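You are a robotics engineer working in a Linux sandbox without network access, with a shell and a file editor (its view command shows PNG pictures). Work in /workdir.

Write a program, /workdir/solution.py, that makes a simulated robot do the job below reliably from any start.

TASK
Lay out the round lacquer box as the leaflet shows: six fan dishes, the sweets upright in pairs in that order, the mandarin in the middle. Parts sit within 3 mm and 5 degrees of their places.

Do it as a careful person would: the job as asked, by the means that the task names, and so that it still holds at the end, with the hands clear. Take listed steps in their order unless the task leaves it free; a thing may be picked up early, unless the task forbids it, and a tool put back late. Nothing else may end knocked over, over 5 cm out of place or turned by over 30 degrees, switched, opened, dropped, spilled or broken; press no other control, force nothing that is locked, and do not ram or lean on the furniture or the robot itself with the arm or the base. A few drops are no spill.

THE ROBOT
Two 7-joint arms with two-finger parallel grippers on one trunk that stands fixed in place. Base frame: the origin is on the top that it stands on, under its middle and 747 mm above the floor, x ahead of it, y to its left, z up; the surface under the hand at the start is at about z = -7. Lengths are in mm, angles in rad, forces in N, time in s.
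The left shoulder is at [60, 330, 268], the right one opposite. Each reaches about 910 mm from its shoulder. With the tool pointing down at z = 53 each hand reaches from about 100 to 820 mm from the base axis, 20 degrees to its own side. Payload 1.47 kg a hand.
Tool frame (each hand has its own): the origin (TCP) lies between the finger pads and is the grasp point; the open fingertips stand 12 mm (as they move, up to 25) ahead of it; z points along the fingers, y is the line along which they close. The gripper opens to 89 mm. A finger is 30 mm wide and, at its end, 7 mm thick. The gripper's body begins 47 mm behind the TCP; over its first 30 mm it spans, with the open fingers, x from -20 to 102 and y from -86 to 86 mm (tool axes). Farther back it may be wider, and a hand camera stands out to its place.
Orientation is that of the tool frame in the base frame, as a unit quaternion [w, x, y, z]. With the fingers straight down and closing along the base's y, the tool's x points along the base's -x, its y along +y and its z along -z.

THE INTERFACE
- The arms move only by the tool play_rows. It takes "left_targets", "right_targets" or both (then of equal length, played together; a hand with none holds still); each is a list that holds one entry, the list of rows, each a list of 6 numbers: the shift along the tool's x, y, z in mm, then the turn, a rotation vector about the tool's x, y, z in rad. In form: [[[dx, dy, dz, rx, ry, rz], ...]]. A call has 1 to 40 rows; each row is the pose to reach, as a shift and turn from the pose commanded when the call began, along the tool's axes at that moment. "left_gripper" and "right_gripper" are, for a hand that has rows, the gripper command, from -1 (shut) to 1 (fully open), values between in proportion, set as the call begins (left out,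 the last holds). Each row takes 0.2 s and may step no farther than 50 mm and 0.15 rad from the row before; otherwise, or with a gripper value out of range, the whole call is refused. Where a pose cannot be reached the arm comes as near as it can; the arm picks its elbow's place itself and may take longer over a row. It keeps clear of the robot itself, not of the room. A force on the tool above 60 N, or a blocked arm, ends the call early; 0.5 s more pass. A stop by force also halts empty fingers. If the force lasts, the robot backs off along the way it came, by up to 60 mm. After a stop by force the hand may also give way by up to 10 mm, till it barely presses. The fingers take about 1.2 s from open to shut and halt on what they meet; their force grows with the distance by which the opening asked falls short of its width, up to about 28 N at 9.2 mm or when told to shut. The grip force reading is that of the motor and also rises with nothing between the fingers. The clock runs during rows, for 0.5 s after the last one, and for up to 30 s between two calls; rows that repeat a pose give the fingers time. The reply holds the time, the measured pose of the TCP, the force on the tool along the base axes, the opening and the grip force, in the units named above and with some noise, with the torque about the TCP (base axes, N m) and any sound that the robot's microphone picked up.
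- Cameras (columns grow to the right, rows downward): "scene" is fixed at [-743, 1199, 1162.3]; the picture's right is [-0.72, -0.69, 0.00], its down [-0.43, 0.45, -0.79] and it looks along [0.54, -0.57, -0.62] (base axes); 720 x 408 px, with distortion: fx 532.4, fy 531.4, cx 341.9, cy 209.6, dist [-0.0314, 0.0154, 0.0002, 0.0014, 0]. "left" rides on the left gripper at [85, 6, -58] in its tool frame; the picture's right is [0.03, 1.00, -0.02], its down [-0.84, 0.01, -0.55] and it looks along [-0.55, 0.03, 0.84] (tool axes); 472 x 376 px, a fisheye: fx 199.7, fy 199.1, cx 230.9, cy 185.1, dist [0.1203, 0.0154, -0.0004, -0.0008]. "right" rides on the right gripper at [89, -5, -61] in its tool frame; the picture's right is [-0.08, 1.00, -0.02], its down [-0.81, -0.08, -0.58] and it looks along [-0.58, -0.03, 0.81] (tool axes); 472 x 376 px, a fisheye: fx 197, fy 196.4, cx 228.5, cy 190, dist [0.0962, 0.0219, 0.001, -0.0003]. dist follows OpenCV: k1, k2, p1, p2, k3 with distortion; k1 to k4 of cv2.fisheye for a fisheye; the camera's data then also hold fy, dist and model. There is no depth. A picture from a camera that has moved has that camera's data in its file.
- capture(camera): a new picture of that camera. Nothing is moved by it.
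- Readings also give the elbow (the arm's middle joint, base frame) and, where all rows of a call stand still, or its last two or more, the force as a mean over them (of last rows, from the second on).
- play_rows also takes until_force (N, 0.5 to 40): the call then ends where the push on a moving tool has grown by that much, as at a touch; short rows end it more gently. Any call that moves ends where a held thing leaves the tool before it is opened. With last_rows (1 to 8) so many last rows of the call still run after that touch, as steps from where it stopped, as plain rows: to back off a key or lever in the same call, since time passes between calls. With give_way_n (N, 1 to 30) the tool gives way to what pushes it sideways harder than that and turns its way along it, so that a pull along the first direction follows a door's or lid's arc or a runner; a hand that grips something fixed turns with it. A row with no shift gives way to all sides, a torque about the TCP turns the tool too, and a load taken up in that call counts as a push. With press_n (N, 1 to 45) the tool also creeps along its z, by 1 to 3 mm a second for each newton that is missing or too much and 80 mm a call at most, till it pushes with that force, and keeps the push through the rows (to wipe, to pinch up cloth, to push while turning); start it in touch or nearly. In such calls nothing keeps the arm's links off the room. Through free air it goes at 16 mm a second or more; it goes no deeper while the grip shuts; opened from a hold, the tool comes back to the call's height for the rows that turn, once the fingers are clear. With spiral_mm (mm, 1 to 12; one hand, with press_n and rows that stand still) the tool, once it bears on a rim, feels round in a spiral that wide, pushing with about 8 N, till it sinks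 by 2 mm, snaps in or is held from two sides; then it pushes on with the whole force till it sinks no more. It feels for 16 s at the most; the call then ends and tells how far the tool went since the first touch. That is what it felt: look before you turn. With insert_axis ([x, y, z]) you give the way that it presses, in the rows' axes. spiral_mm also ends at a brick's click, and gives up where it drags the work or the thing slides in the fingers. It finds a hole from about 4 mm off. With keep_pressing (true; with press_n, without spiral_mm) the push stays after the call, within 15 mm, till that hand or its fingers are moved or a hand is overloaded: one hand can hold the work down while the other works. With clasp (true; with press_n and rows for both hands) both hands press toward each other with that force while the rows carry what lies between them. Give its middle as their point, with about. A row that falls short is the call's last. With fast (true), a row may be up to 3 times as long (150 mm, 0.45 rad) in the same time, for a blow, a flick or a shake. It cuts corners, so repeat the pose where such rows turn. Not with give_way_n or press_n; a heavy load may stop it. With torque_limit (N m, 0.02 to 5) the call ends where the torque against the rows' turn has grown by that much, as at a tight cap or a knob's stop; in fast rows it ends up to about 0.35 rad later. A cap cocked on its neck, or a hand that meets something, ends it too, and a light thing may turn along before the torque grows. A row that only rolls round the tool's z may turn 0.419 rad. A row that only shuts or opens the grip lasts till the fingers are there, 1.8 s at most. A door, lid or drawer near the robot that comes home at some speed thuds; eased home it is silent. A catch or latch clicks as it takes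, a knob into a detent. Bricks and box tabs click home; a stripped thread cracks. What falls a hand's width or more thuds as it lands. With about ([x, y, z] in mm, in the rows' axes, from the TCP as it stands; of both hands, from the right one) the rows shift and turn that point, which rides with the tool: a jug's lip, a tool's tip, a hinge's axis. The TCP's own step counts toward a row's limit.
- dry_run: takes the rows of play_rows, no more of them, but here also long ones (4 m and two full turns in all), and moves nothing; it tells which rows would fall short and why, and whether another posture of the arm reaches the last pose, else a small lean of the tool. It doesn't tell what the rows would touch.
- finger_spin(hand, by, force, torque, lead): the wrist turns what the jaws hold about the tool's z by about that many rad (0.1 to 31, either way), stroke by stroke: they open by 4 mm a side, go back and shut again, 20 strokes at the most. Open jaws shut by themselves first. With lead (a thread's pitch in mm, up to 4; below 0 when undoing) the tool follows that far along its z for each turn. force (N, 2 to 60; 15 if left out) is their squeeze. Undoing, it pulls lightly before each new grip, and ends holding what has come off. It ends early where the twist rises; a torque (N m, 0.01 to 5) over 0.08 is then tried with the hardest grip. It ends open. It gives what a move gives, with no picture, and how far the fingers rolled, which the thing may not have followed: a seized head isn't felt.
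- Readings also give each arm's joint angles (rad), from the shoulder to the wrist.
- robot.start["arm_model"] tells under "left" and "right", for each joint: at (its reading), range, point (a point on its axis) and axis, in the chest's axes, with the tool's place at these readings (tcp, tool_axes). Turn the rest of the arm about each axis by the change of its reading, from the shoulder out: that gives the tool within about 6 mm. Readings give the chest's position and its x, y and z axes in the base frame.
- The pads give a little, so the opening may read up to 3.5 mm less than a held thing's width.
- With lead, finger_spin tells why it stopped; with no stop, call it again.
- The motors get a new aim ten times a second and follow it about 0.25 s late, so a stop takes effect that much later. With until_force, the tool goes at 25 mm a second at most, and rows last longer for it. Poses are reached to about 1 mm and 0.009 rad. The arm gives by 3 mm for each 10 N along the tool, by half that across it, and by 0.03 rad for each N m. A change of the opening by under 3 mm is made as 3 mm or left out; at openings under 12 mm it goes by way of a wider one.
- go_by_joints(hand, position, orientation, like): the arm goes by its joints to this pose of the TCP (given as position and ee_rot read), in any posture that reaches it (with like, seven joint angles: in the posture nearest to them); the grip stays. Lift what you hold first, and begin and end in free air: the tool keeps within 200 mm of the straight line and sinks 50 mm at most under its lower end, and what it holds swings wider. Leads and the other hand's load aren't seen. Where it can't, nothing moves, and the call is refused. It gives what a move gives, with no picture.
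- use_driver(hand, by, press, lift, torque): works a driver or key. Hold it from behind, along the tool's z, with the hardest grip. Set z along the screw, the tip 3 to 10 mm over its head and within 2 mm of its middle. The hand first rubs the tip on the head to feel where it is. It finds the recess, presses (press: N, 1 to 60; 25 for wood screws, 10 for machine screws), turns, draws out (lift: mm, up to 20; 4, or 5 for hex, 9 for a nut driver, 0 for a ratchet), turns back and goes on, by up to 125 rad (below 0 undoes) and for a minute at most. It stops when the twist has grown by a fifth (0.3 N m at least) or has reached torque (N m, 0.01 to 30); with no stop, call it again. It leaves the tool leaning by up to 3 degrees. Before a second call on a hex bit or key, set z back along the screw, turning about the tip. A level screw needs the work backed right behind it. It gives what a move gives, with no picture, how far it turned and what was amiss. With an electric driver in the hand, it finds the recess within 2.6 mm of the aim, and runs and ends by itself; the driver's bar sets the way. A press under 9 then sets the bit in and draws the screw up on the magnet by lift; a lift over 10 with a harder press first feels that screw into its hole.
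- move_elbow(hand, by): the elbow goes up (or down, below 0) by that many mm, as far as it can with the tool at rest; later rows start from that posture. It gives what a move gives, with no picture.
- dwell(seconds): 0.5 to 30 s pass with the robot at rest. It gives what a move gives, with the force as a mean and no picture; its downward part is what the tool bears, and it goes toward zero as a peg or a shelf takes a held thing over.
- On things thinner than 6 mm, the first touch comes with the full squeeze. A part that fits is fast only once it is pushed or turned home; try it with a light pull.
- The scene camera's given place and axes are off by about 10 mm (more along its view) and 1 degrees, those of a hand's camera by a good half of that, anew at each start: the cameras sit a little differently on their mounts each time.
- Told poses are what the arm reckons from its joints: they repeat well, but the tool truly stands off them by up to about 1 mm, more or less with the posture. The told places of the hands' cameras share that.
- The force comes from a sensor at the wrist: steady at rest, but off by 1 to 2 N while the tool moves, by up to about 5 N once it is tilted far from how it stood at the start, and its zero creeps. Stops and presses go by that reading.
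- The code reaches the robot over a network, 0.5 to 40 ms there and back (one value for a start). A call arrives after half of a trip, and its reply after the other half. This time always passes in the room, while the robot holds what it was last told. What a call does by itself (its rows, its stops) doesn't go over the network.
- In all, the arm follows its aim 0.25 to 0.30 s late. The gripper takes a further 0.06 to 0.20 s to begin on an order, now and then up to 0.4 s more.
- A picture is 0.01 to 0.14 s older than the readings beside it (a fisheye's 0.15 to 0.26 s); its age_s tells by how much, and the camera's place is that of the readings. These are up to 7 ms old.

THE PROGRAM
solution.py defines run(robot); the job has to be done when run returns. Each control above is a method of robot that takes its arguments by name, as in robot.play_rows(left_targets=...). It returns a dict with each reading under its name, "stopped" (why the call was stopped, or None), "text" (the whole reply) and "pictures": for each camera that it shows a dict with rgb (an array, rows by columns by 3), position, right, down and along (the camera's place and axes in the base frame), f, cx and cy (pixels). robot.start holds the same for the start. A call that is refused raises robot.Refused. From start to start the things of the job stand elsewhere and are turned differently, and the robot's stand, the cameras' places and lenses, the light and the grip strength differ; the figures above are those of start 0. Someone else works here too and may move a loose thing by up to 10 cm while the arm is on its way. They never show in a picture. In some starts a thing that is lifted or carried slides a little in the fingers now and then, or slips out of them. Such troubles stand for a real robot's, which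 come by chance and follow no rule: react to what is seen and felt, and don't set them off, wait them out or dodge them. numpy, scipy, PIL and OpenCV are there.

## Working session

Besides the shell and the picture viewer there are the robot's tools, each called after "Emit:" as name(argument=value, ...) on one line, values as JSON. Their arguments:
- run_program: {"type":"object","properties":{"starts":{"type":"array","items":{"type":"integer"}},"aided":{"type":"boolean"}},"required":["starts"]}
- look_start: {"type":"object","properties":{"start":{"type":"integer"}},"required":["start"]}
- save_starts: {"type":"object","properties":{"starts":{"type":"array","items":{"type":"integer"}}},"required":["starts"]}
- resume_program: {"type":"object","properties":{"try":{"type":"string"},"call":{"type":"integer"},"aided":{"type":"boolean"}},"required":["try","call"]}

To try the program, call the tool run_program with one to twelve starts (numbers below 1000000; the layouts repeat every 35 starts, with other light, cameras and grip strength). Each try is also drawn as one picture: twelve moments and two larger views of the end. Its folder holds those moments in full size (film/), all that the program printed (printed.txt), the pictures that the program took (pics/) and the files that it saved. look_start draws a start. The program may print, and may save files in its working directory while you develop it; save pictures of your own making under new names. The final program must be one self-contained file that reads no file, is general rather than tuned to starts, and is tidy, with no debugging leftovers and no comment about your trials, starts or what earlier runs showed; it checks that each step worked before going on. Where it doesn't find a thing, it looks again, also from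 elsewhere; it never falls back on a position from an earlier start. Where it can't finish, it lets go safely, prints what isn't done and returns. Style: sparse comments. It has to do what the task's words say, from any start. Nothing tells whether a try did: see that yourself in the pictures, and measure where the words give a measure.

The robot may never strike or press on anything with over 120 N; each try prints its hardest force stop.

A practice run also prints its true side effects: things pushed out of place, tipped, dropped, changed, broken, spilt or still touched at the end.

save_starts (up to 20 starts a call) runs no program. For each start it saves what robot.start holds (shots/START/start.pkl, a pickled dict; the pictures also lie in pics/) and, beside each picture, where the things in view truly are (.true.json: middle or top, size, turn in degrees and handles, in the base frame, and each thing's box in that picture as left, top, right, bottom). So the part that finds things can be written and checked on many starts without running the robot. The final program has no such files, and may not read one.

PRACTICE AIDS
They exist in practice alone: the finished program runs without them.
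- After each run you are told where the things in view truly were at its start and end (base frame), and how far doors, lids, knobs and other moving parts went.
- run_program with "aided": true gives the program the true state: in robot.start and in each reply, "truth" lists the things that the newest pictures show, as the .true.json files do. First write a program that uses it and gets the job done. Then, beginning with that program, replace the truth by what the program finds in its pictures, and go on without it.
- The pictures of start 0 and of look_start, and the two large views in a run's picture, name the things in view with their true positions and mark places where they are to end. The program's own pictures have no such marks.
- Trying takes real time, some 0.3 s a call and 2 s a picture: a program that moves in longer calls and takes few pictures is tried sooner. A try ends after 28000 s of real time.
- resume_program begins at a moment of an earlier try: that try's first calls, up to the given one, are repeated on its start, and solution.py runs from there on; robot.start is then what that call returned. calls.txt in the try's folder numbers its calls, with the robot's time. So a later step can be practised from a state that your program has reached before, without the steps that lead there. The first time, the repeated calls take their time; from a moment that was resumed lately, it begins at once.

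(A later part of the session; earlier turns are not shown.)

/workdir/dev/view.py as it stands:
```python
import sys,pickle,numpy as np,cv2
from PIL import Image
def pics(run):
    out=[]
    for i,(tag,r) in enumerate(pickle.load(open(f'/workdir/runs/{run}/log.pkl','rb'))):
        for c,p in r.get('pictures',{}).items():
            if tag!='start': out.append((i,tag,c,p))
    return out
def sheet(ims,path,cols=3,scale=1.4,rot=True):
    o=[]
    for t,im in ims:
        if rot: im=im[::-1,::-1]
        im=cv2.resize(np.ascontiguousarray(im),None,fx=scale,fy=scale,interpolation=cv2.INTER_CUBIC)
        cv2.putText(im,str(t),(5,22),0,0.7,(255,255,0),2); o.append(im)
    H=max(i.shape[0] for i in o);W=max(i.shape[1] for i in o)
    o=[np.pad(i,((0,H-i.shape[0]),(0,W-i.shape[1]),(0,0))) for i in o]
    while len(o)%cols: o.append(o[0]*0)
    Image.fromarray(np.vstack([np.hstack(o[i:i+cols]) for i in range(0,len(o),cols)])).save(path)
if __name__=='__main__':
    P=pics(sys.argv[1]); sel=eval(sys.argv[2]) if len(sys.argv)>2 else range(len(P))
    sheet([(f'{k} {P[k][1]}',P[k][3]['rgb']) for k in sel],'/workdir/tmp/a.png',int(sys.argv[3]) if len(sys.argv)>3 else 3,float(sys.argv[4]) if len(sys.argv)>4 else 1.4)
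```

```bash
cd /workdir; sed 's/the force on the tool changed by as much as was asked; the commanded pose now lies on the row.s line, as far along as the tool got//' runs/010_start0/printed.txt | grep -v "^go" | head -30 | cut -c1-200; python3 dev/view.py 010_start0 "range(1,14)" 5 0.85
```

```text
off5 [345.3, 21.8, 38.6] stopped in row 6 (right hand):  F [0.0, -0.2, 0.0] w 30.4 tip z 14.0 t 8.6
off6 [344.2, 20.7, 38.5] stopped in row 6 (right hand):  F [-0.6, -0.3, 1.5] w 30.4 tip z 13.9 t 13.0
off7 [344.7, 19.1, 36.6] stopped in row 6 (right hand):  F [-0.2, -0.2, 0.0] w 30.4 tip z 12.0 t 17.5
off8 [344.6, 18.8, 31.1] stopped in row 14 (right hand):  F [-0.1, -0.1, 0.4] w 30.4 tip z 6.5 t 23.6
off9 [345.3, 17.9, 30.8] stopped in row 14 (right hand):  F [-0.3, 0.1, 0.5] w 30.4 tip z 6.2 t 29.7
off10 [345.3, 17.3, 30.9] stopped in row 14 (right hand):  F [-0.1, -0.3, 0.6] w 30.4 tip z 6.3 t 35.7
off11 [344.4, 16.6, 31.1] stopped in row 14 (right hand):  F [-0.1, -0.1, 0.4] w 30.4 tip z 6.5 t 41.8
off12 [346.0, 14.5, 30.9] stopped in row 13 (right hand):  F [0.1, 0.1, 0.2] w 30.4 tip z 6.3 t 47.8
off13 [345.3, 14.2, 30.9] stopped in row 14 (right hand):  F [-0.4, -0.3, 0.7] w 30.4 tip z 6.3 t 53.8
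off14 [344.9, 12.2, 30.7] stopped in row 13 (right hand):  F [-0.2, 0.0, 0.4] w 30.4 tip z 6.1 t 59.8
{'name': 'round lacquer box', 'centre': [345.0, 169.0, 4.0], 'size': [255.0, 255.0, 20.0], 'yaw': -86.0, 'tilt': 0, 'foot_top_z': [-7.0, 14.0]}
{'name': 'fan dish', 'centre': [436.0, 427.0, 5.0], 'size': [113.0, 68.0, 24.0], 'yaw': -96.0, 'tilt': 0, 'foot_top_z': [-7.0, 17.0]}
floor [435.6, 426.5, 22.9] stopped in row 29 (left hand):  F [0.0, -0.1, 0.1] w 11.6 tip z -2.0 t 74.1
walltop [458.7, 424.6, 41.9] stopped in row 11 (left hand):  F [0.0, 0.1, 0.4] w 11.6 tip z 17.0 t 78.6
grip 0 -> 4.9 26.6 [467.4, 423.9, 34.9] [0.0, -0.1, -0.1] None 83.2
grip 16 -> 15.9 0.0 [467.5, 423.9, 34.9] [0.1, 0.0, -0.2] None 85.1
{'name': 'fan dish', 'centre': [436.0, 427.0, 5.0], 'size': [113.0, 68.0, 24.0], 'yaw': -96.0, 'tilt': 0, 'foot_top_z': [-7.0, 17.0]}
grip 67 -> 67.6 0.0 [438.9, 426.1, 30.4] [0.1, -0.2, 0.0] None 91.3
grip 64 -> 64.4 0.0 [438.9, 426.1, 30.3] [0.0, -0.1, 0.0] None 92.4
grip 61 -> 64.4 18.6 [438.9, 426.1, 30.5] [-0.1, -0.2, 0.3] None 93.5
grip 58 -> 64.4 18.6 [438.9, 426.1, 30.5] [-0.4, -0.4, 1.4] None 94.7
grip 55 -> 64.4 27.0 [438.9, 426.1, 30.5] [0.1, 0.0, 0.1] None 95.8
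{'name': 'fan dish', 'centre': [437.0, 427.0, 45.0], 'size': [113.0, 68.0, 24.0], 'yaw': -96.0, 'tilt': 0, 'foot_top_z': [32.0, 57.0]}
place [339.6, 255.7, 39.1] stopped in row 18 (left hand):  F [-0.3, 0.1, 0.3] w 64.4 tip z 19.3 t 106.8
grip 72 -> 71.6 0.1 [339.2, 255.9, 38.9] [0.0, -0.1, -0.1] None 108.7
{'name': 'fan dish', 'centre': [339.0, 253.0, 14.0], 'size': [113.0, 68.0, 24.0], 'yaw': 4.0, 'tilt': 0, 'foot_top_z': [2.0, 26.0]}
```

View /workdir/tmp/a.png

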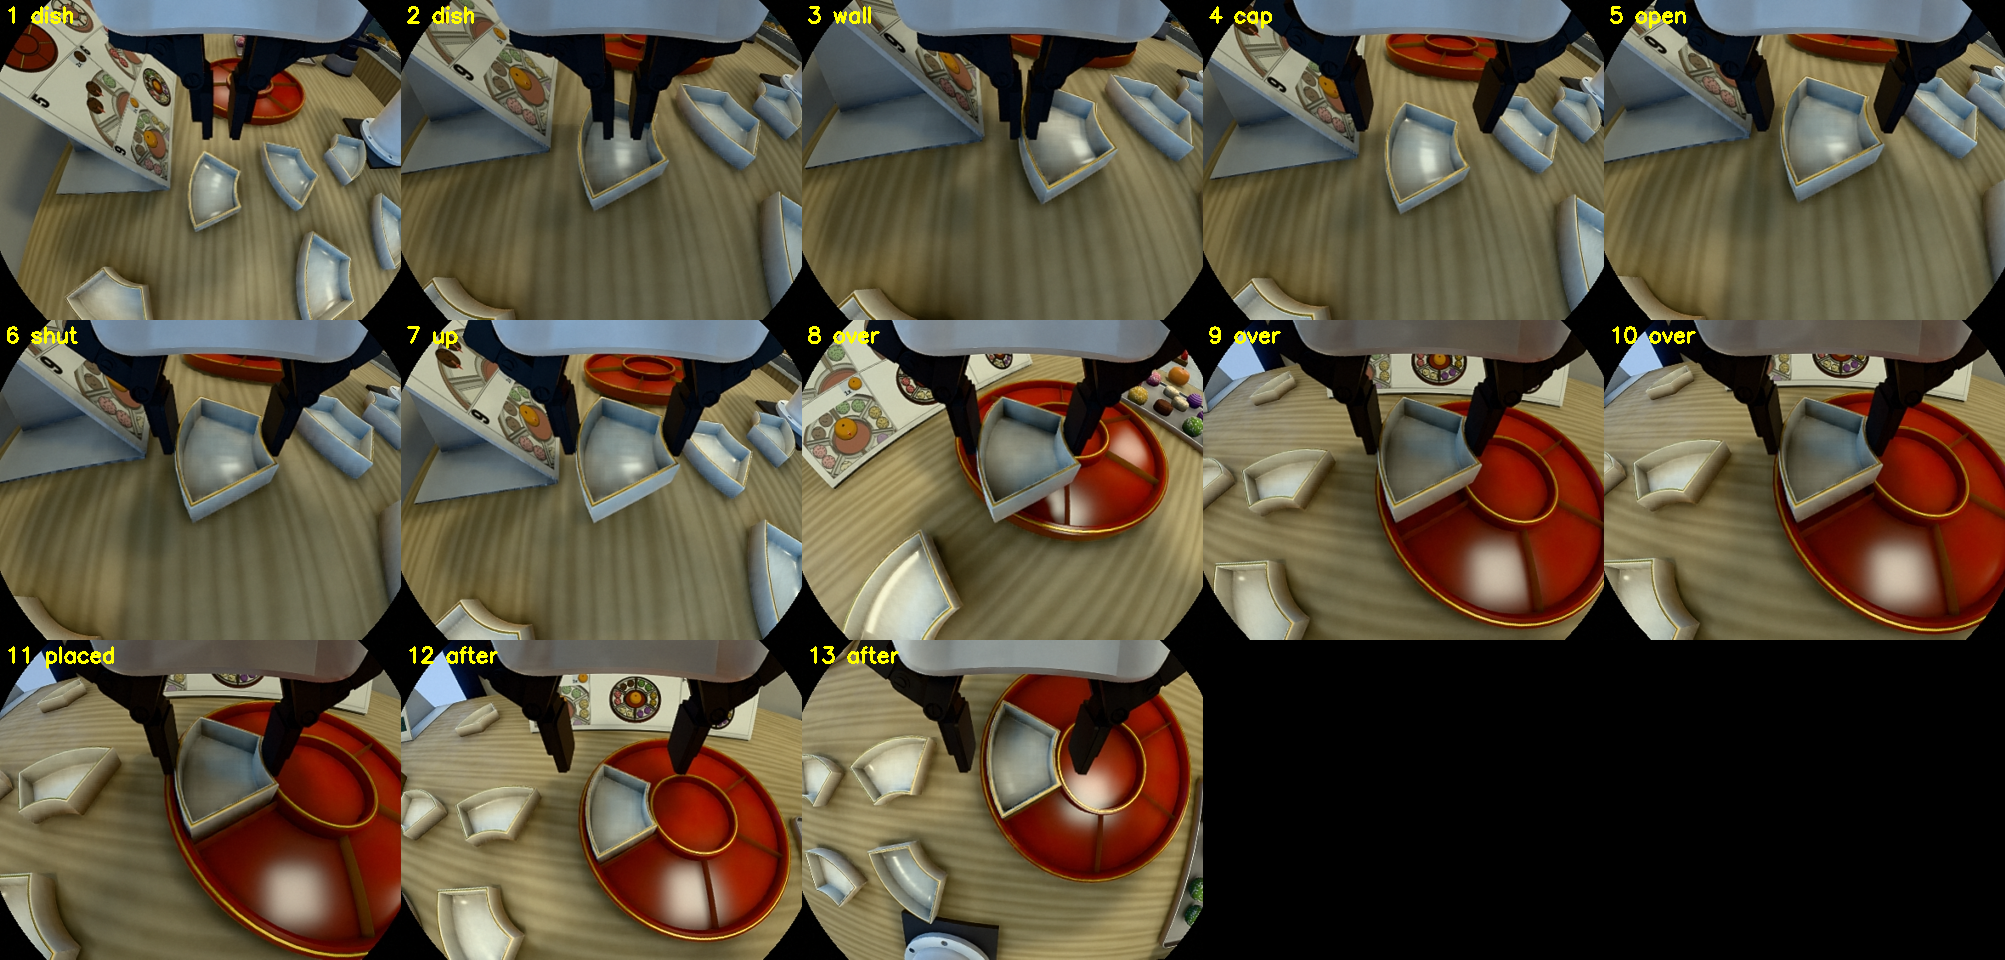

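```bash
cd /workdir; cat > tmp/t.py <<'E'
import sys; sys.path.insert(0,'dev')
from cam import *; from view import *
P=pics('010_start0'); Q=pics('005_start0'); S=pics('009_start0')
def crop(p,x,y,w=160,h=130): return p[3]['rgb'][::-1,::-1][y:y+h,x:x+w]
ims=[crop(P[13],200,60),crop(P[11],180,130),crop(P[7],200,110),crop(Q[5],160,150),crop(S[1],250,240),crop(Q[8],150,155)]
sheet(list(enumerate(ims)),'tmp/a.png',3,4.1,False)
E
python3 tmp/t.py
```

```text
(no output)
```

View /workdir/tmp/a.png

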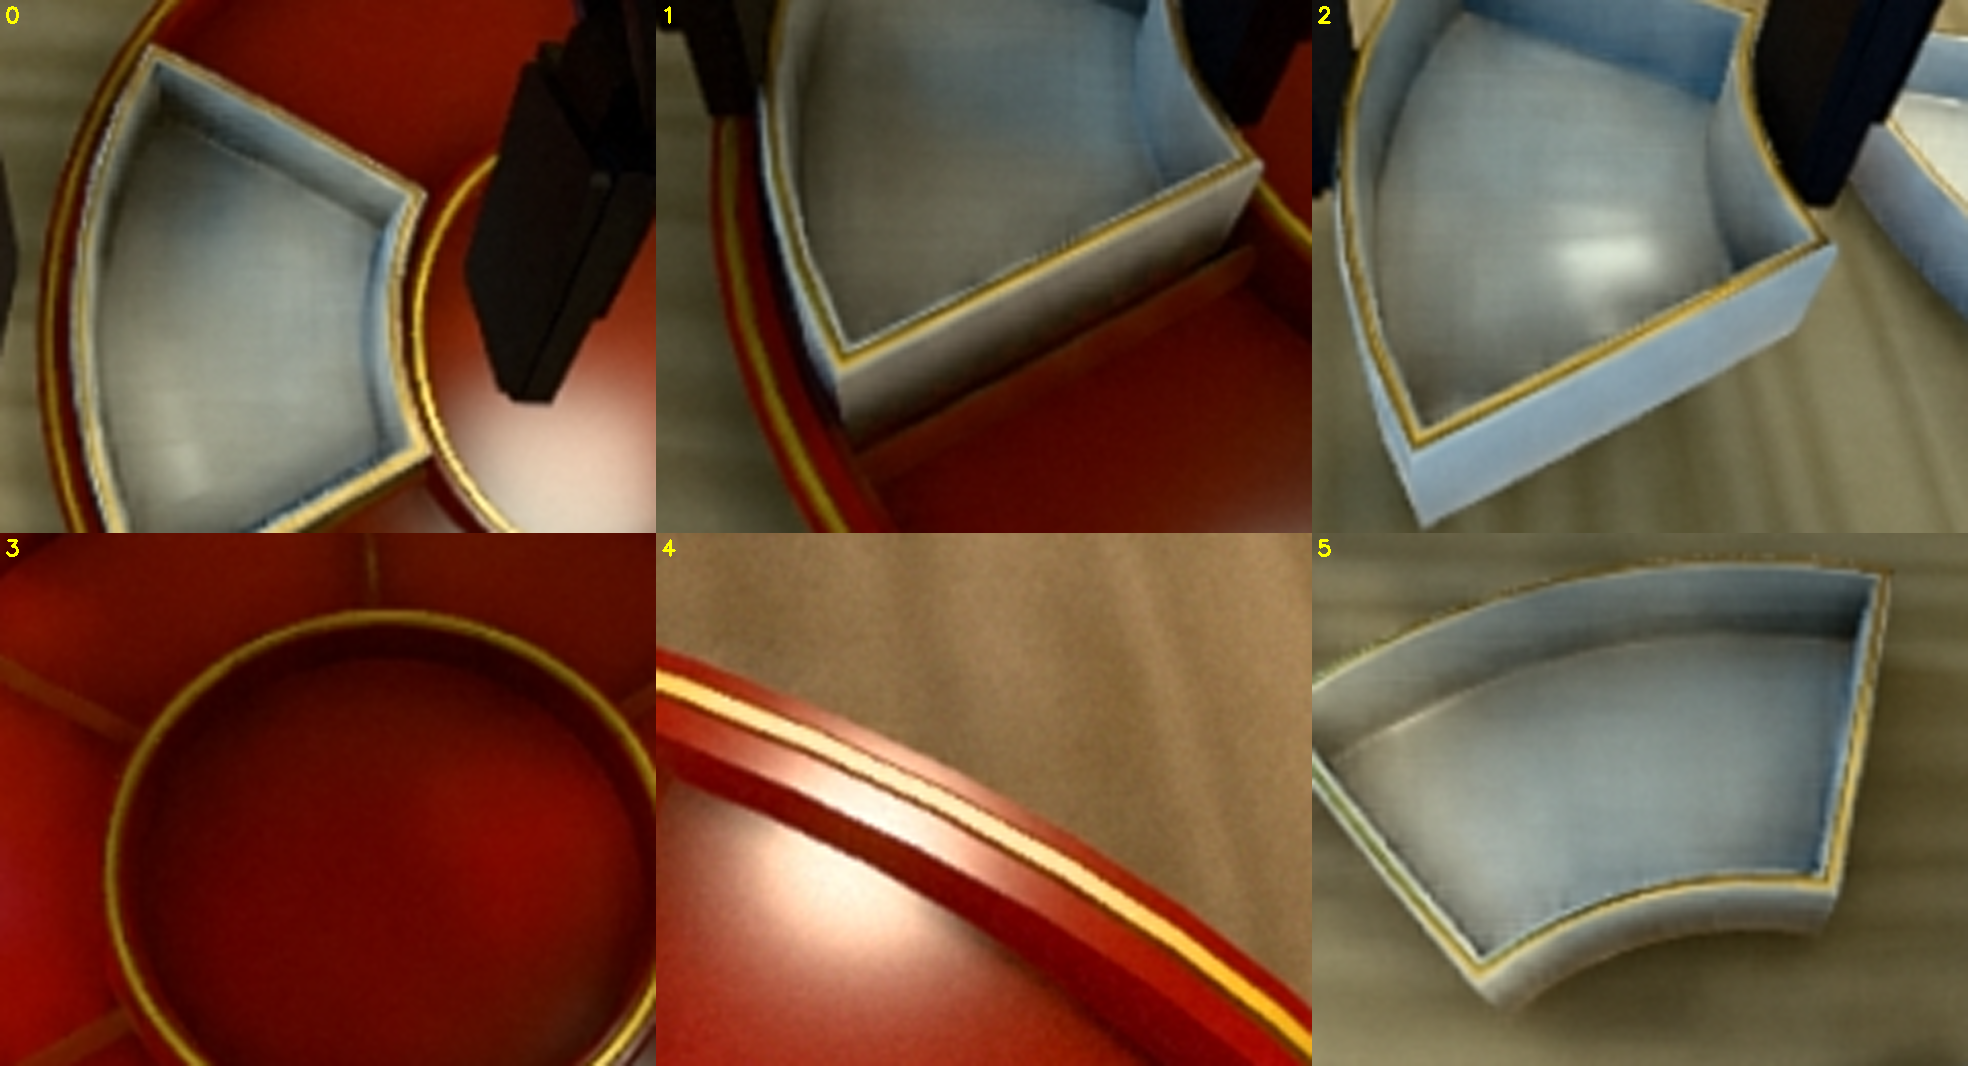

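```bash
cd /workdir; mkdir -p src; cat > dev/rec.py <<'E'


# ---- development recorder (not part of the final program) ----
import pickle as _pickle, traceback as _tb
class _Rec:
    def __init__(s, robot):
        s._r = robot; s.start = robot.start; s.Refused = robot.Refused; s.log = [('start', {}, robot.start)]
    def __getattr__(s, name):
        f = getattr(s._r, name)
        def call(**k):
            try: r = f(**k)
            except s._r.Refused as e:
                s.log.append((name, k, {'refused': str(e)})); raise
            s.log.append((name, k, r)); return r
        return call
_run = run
def run(robot):
    rec = _Rec(robot)
    try: _run(rec)
    except Exception:
        print(_tb.format_exc())
    finally:
        for n, k, r in rec.log[1:]:
            for p in r.get('pictures', {}).values(): p['rgb'] = None
        _pickle.dump(rec.log, open('log.pkl', 'wb'))
E
cat > dev/collect1.py <<'E'
import numpy as np
from scipy.spatial.transform import Rotation as Rot
def frame(yaw,tilt): return Rot.from_euler('ZY',[yaw,np.pi+tilt]).as_matrix()
class Hand:
    def __init__(s,robot,name):
        s.r=robot; s.n=name; s.side=1 if name=='left' else -1; s.base=np.array([60.,330*s.side]); s.read(robot.start)
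    def read(s,r):
        q=r[s.n+'_ee_rot']; s.p=np.array(r[s.n+'_position']); s.R=Rot.from_quat([*q[1:],q[0]]).as_matrix(); s.q=np.array(r[s.n+'_joint angles'])
    def az(s,p): return np.arctan2(p[...,1]-s.base[1],p[...,0]-s.base[0])
    def pose(s):
        yaw=np.arctan2(-s.R[0,1],s.R[1,1]); g=np.pi+s.side*s.q[6]
        rho=(yaw-s.az(s.p)-g+np.pi)%(2*np.pi)-np.pi+g
        return np.r_[s.p,rho,np.arctan2(s.R[2,0],-s.R[2,2])]
    def Rof(s,P): return frame(s.az(P)+P[3],P[4])
    def go(s,P,grip=None,polar=True):
        a=s.pose(); P=np.array(P,float)
        def pol(P): return np.r_[np.hypot(*(P[:2]-s.base)),s.az(P),P[2:]]
        def cart(Q): return np.r_[s.base+Q[0]*np.array([np.cos(Q[1]),np.sin(Q[1])]),Q[2:]]
        A,B=pol(a),pol(P)
        n=int(max(abs(B[1]-A[1])*max(A[0],B[0])+np.hypot(B[0]-A[0],B[2]-A[2]),1)/40+0.99); n=max(n,int((abs(B[1]-A[1]+B[3]-A[3])+abs(B[4]-A[4]))/0.13+0.99),1)
        path=[cart(A+(B-A)*(i+1)/n) for i in range(n)]
        while path:
            part,path=path[:21],path[21:]
            if not path: part=part+[part[-1]]
            rows=[[float(v) for v in np.r_[s.R.T@(Q[:3]-s.p),Rot.from_matrix(s.R.T@s.Rof(Q)).as_rotvec()]] for Q in part]
            k={s.n+'_targets':[rows]}
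            if grip is not None: k[s.n+'_gripper']=grip
            r=s.r.play_rows(**k); s.read(r)
            if r['stopped']: print('STOP',r['stopped'])
        print(s.n,np.round(P,2),'err',np.round(s.pose()-P,2),'J',np.round(s.q,2))
    def polar(s,r,az,z,rho,tilt): return np.r_[s.base+r*np.array([np.cos(az),np.sin(az)]),z,rho,tilt]
    def cap(s): return s.r.capture(camera=s.n)
def run(robot):
    H=[Hand(robot,n) for n in('left','right')]
    box=[t for t in robot.start['truth'] if 'box' in t['name']][0]['centre']
    for h in H:
        a=h.pose(); a[2]=320; h.go(a); h.go(h.polar(400,1.1*h.side,320,np.pi,0.25))
    for h in H:
        h.cap()
        for az in (0.1,-0.85):
            h.go(h.polar(410,az*h.side,320,np.pi,0.25)); h.cap()
        d=np.hypot(*(np.array(box[:2])-h.base))
        if d<700:
            for rho,tilt,dist in ((np.pi,0.2,260),(np.pi/2,0.6,200),(np.pi*0.3,0.0,190),(np.pi*1.2,0.6,170),(np.pi*1.6,0.1,190),(np.pi*1.5,0.7,250)):
                P=np.r_[box[:2],0,rho,tilt]
                for _ in range(8):
                    R=h.Rof(P); look=R@np.array([-0.42,0,0.91])
                    P[:3]=np.array(box)-look*dist-R@[87,0,-60]
                    r=np.hypot(*(P[:2]-h.base)); P[:2]=h.base+(P[:2]-h.base)*np.clip(r,260,640)/r
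                    P[0]=min(P[0],430); P[2]=max(P[2],90)
                h.go(P); h.cap()
            a=h.pose(); a[2]=320; h.go(a)
        h.go(h.polar(400,1.1*h.side,320,np.pi,0.25))
E
cat dev/collect1.py dev/rec.py > solution.py
```

```text
(no output)
```

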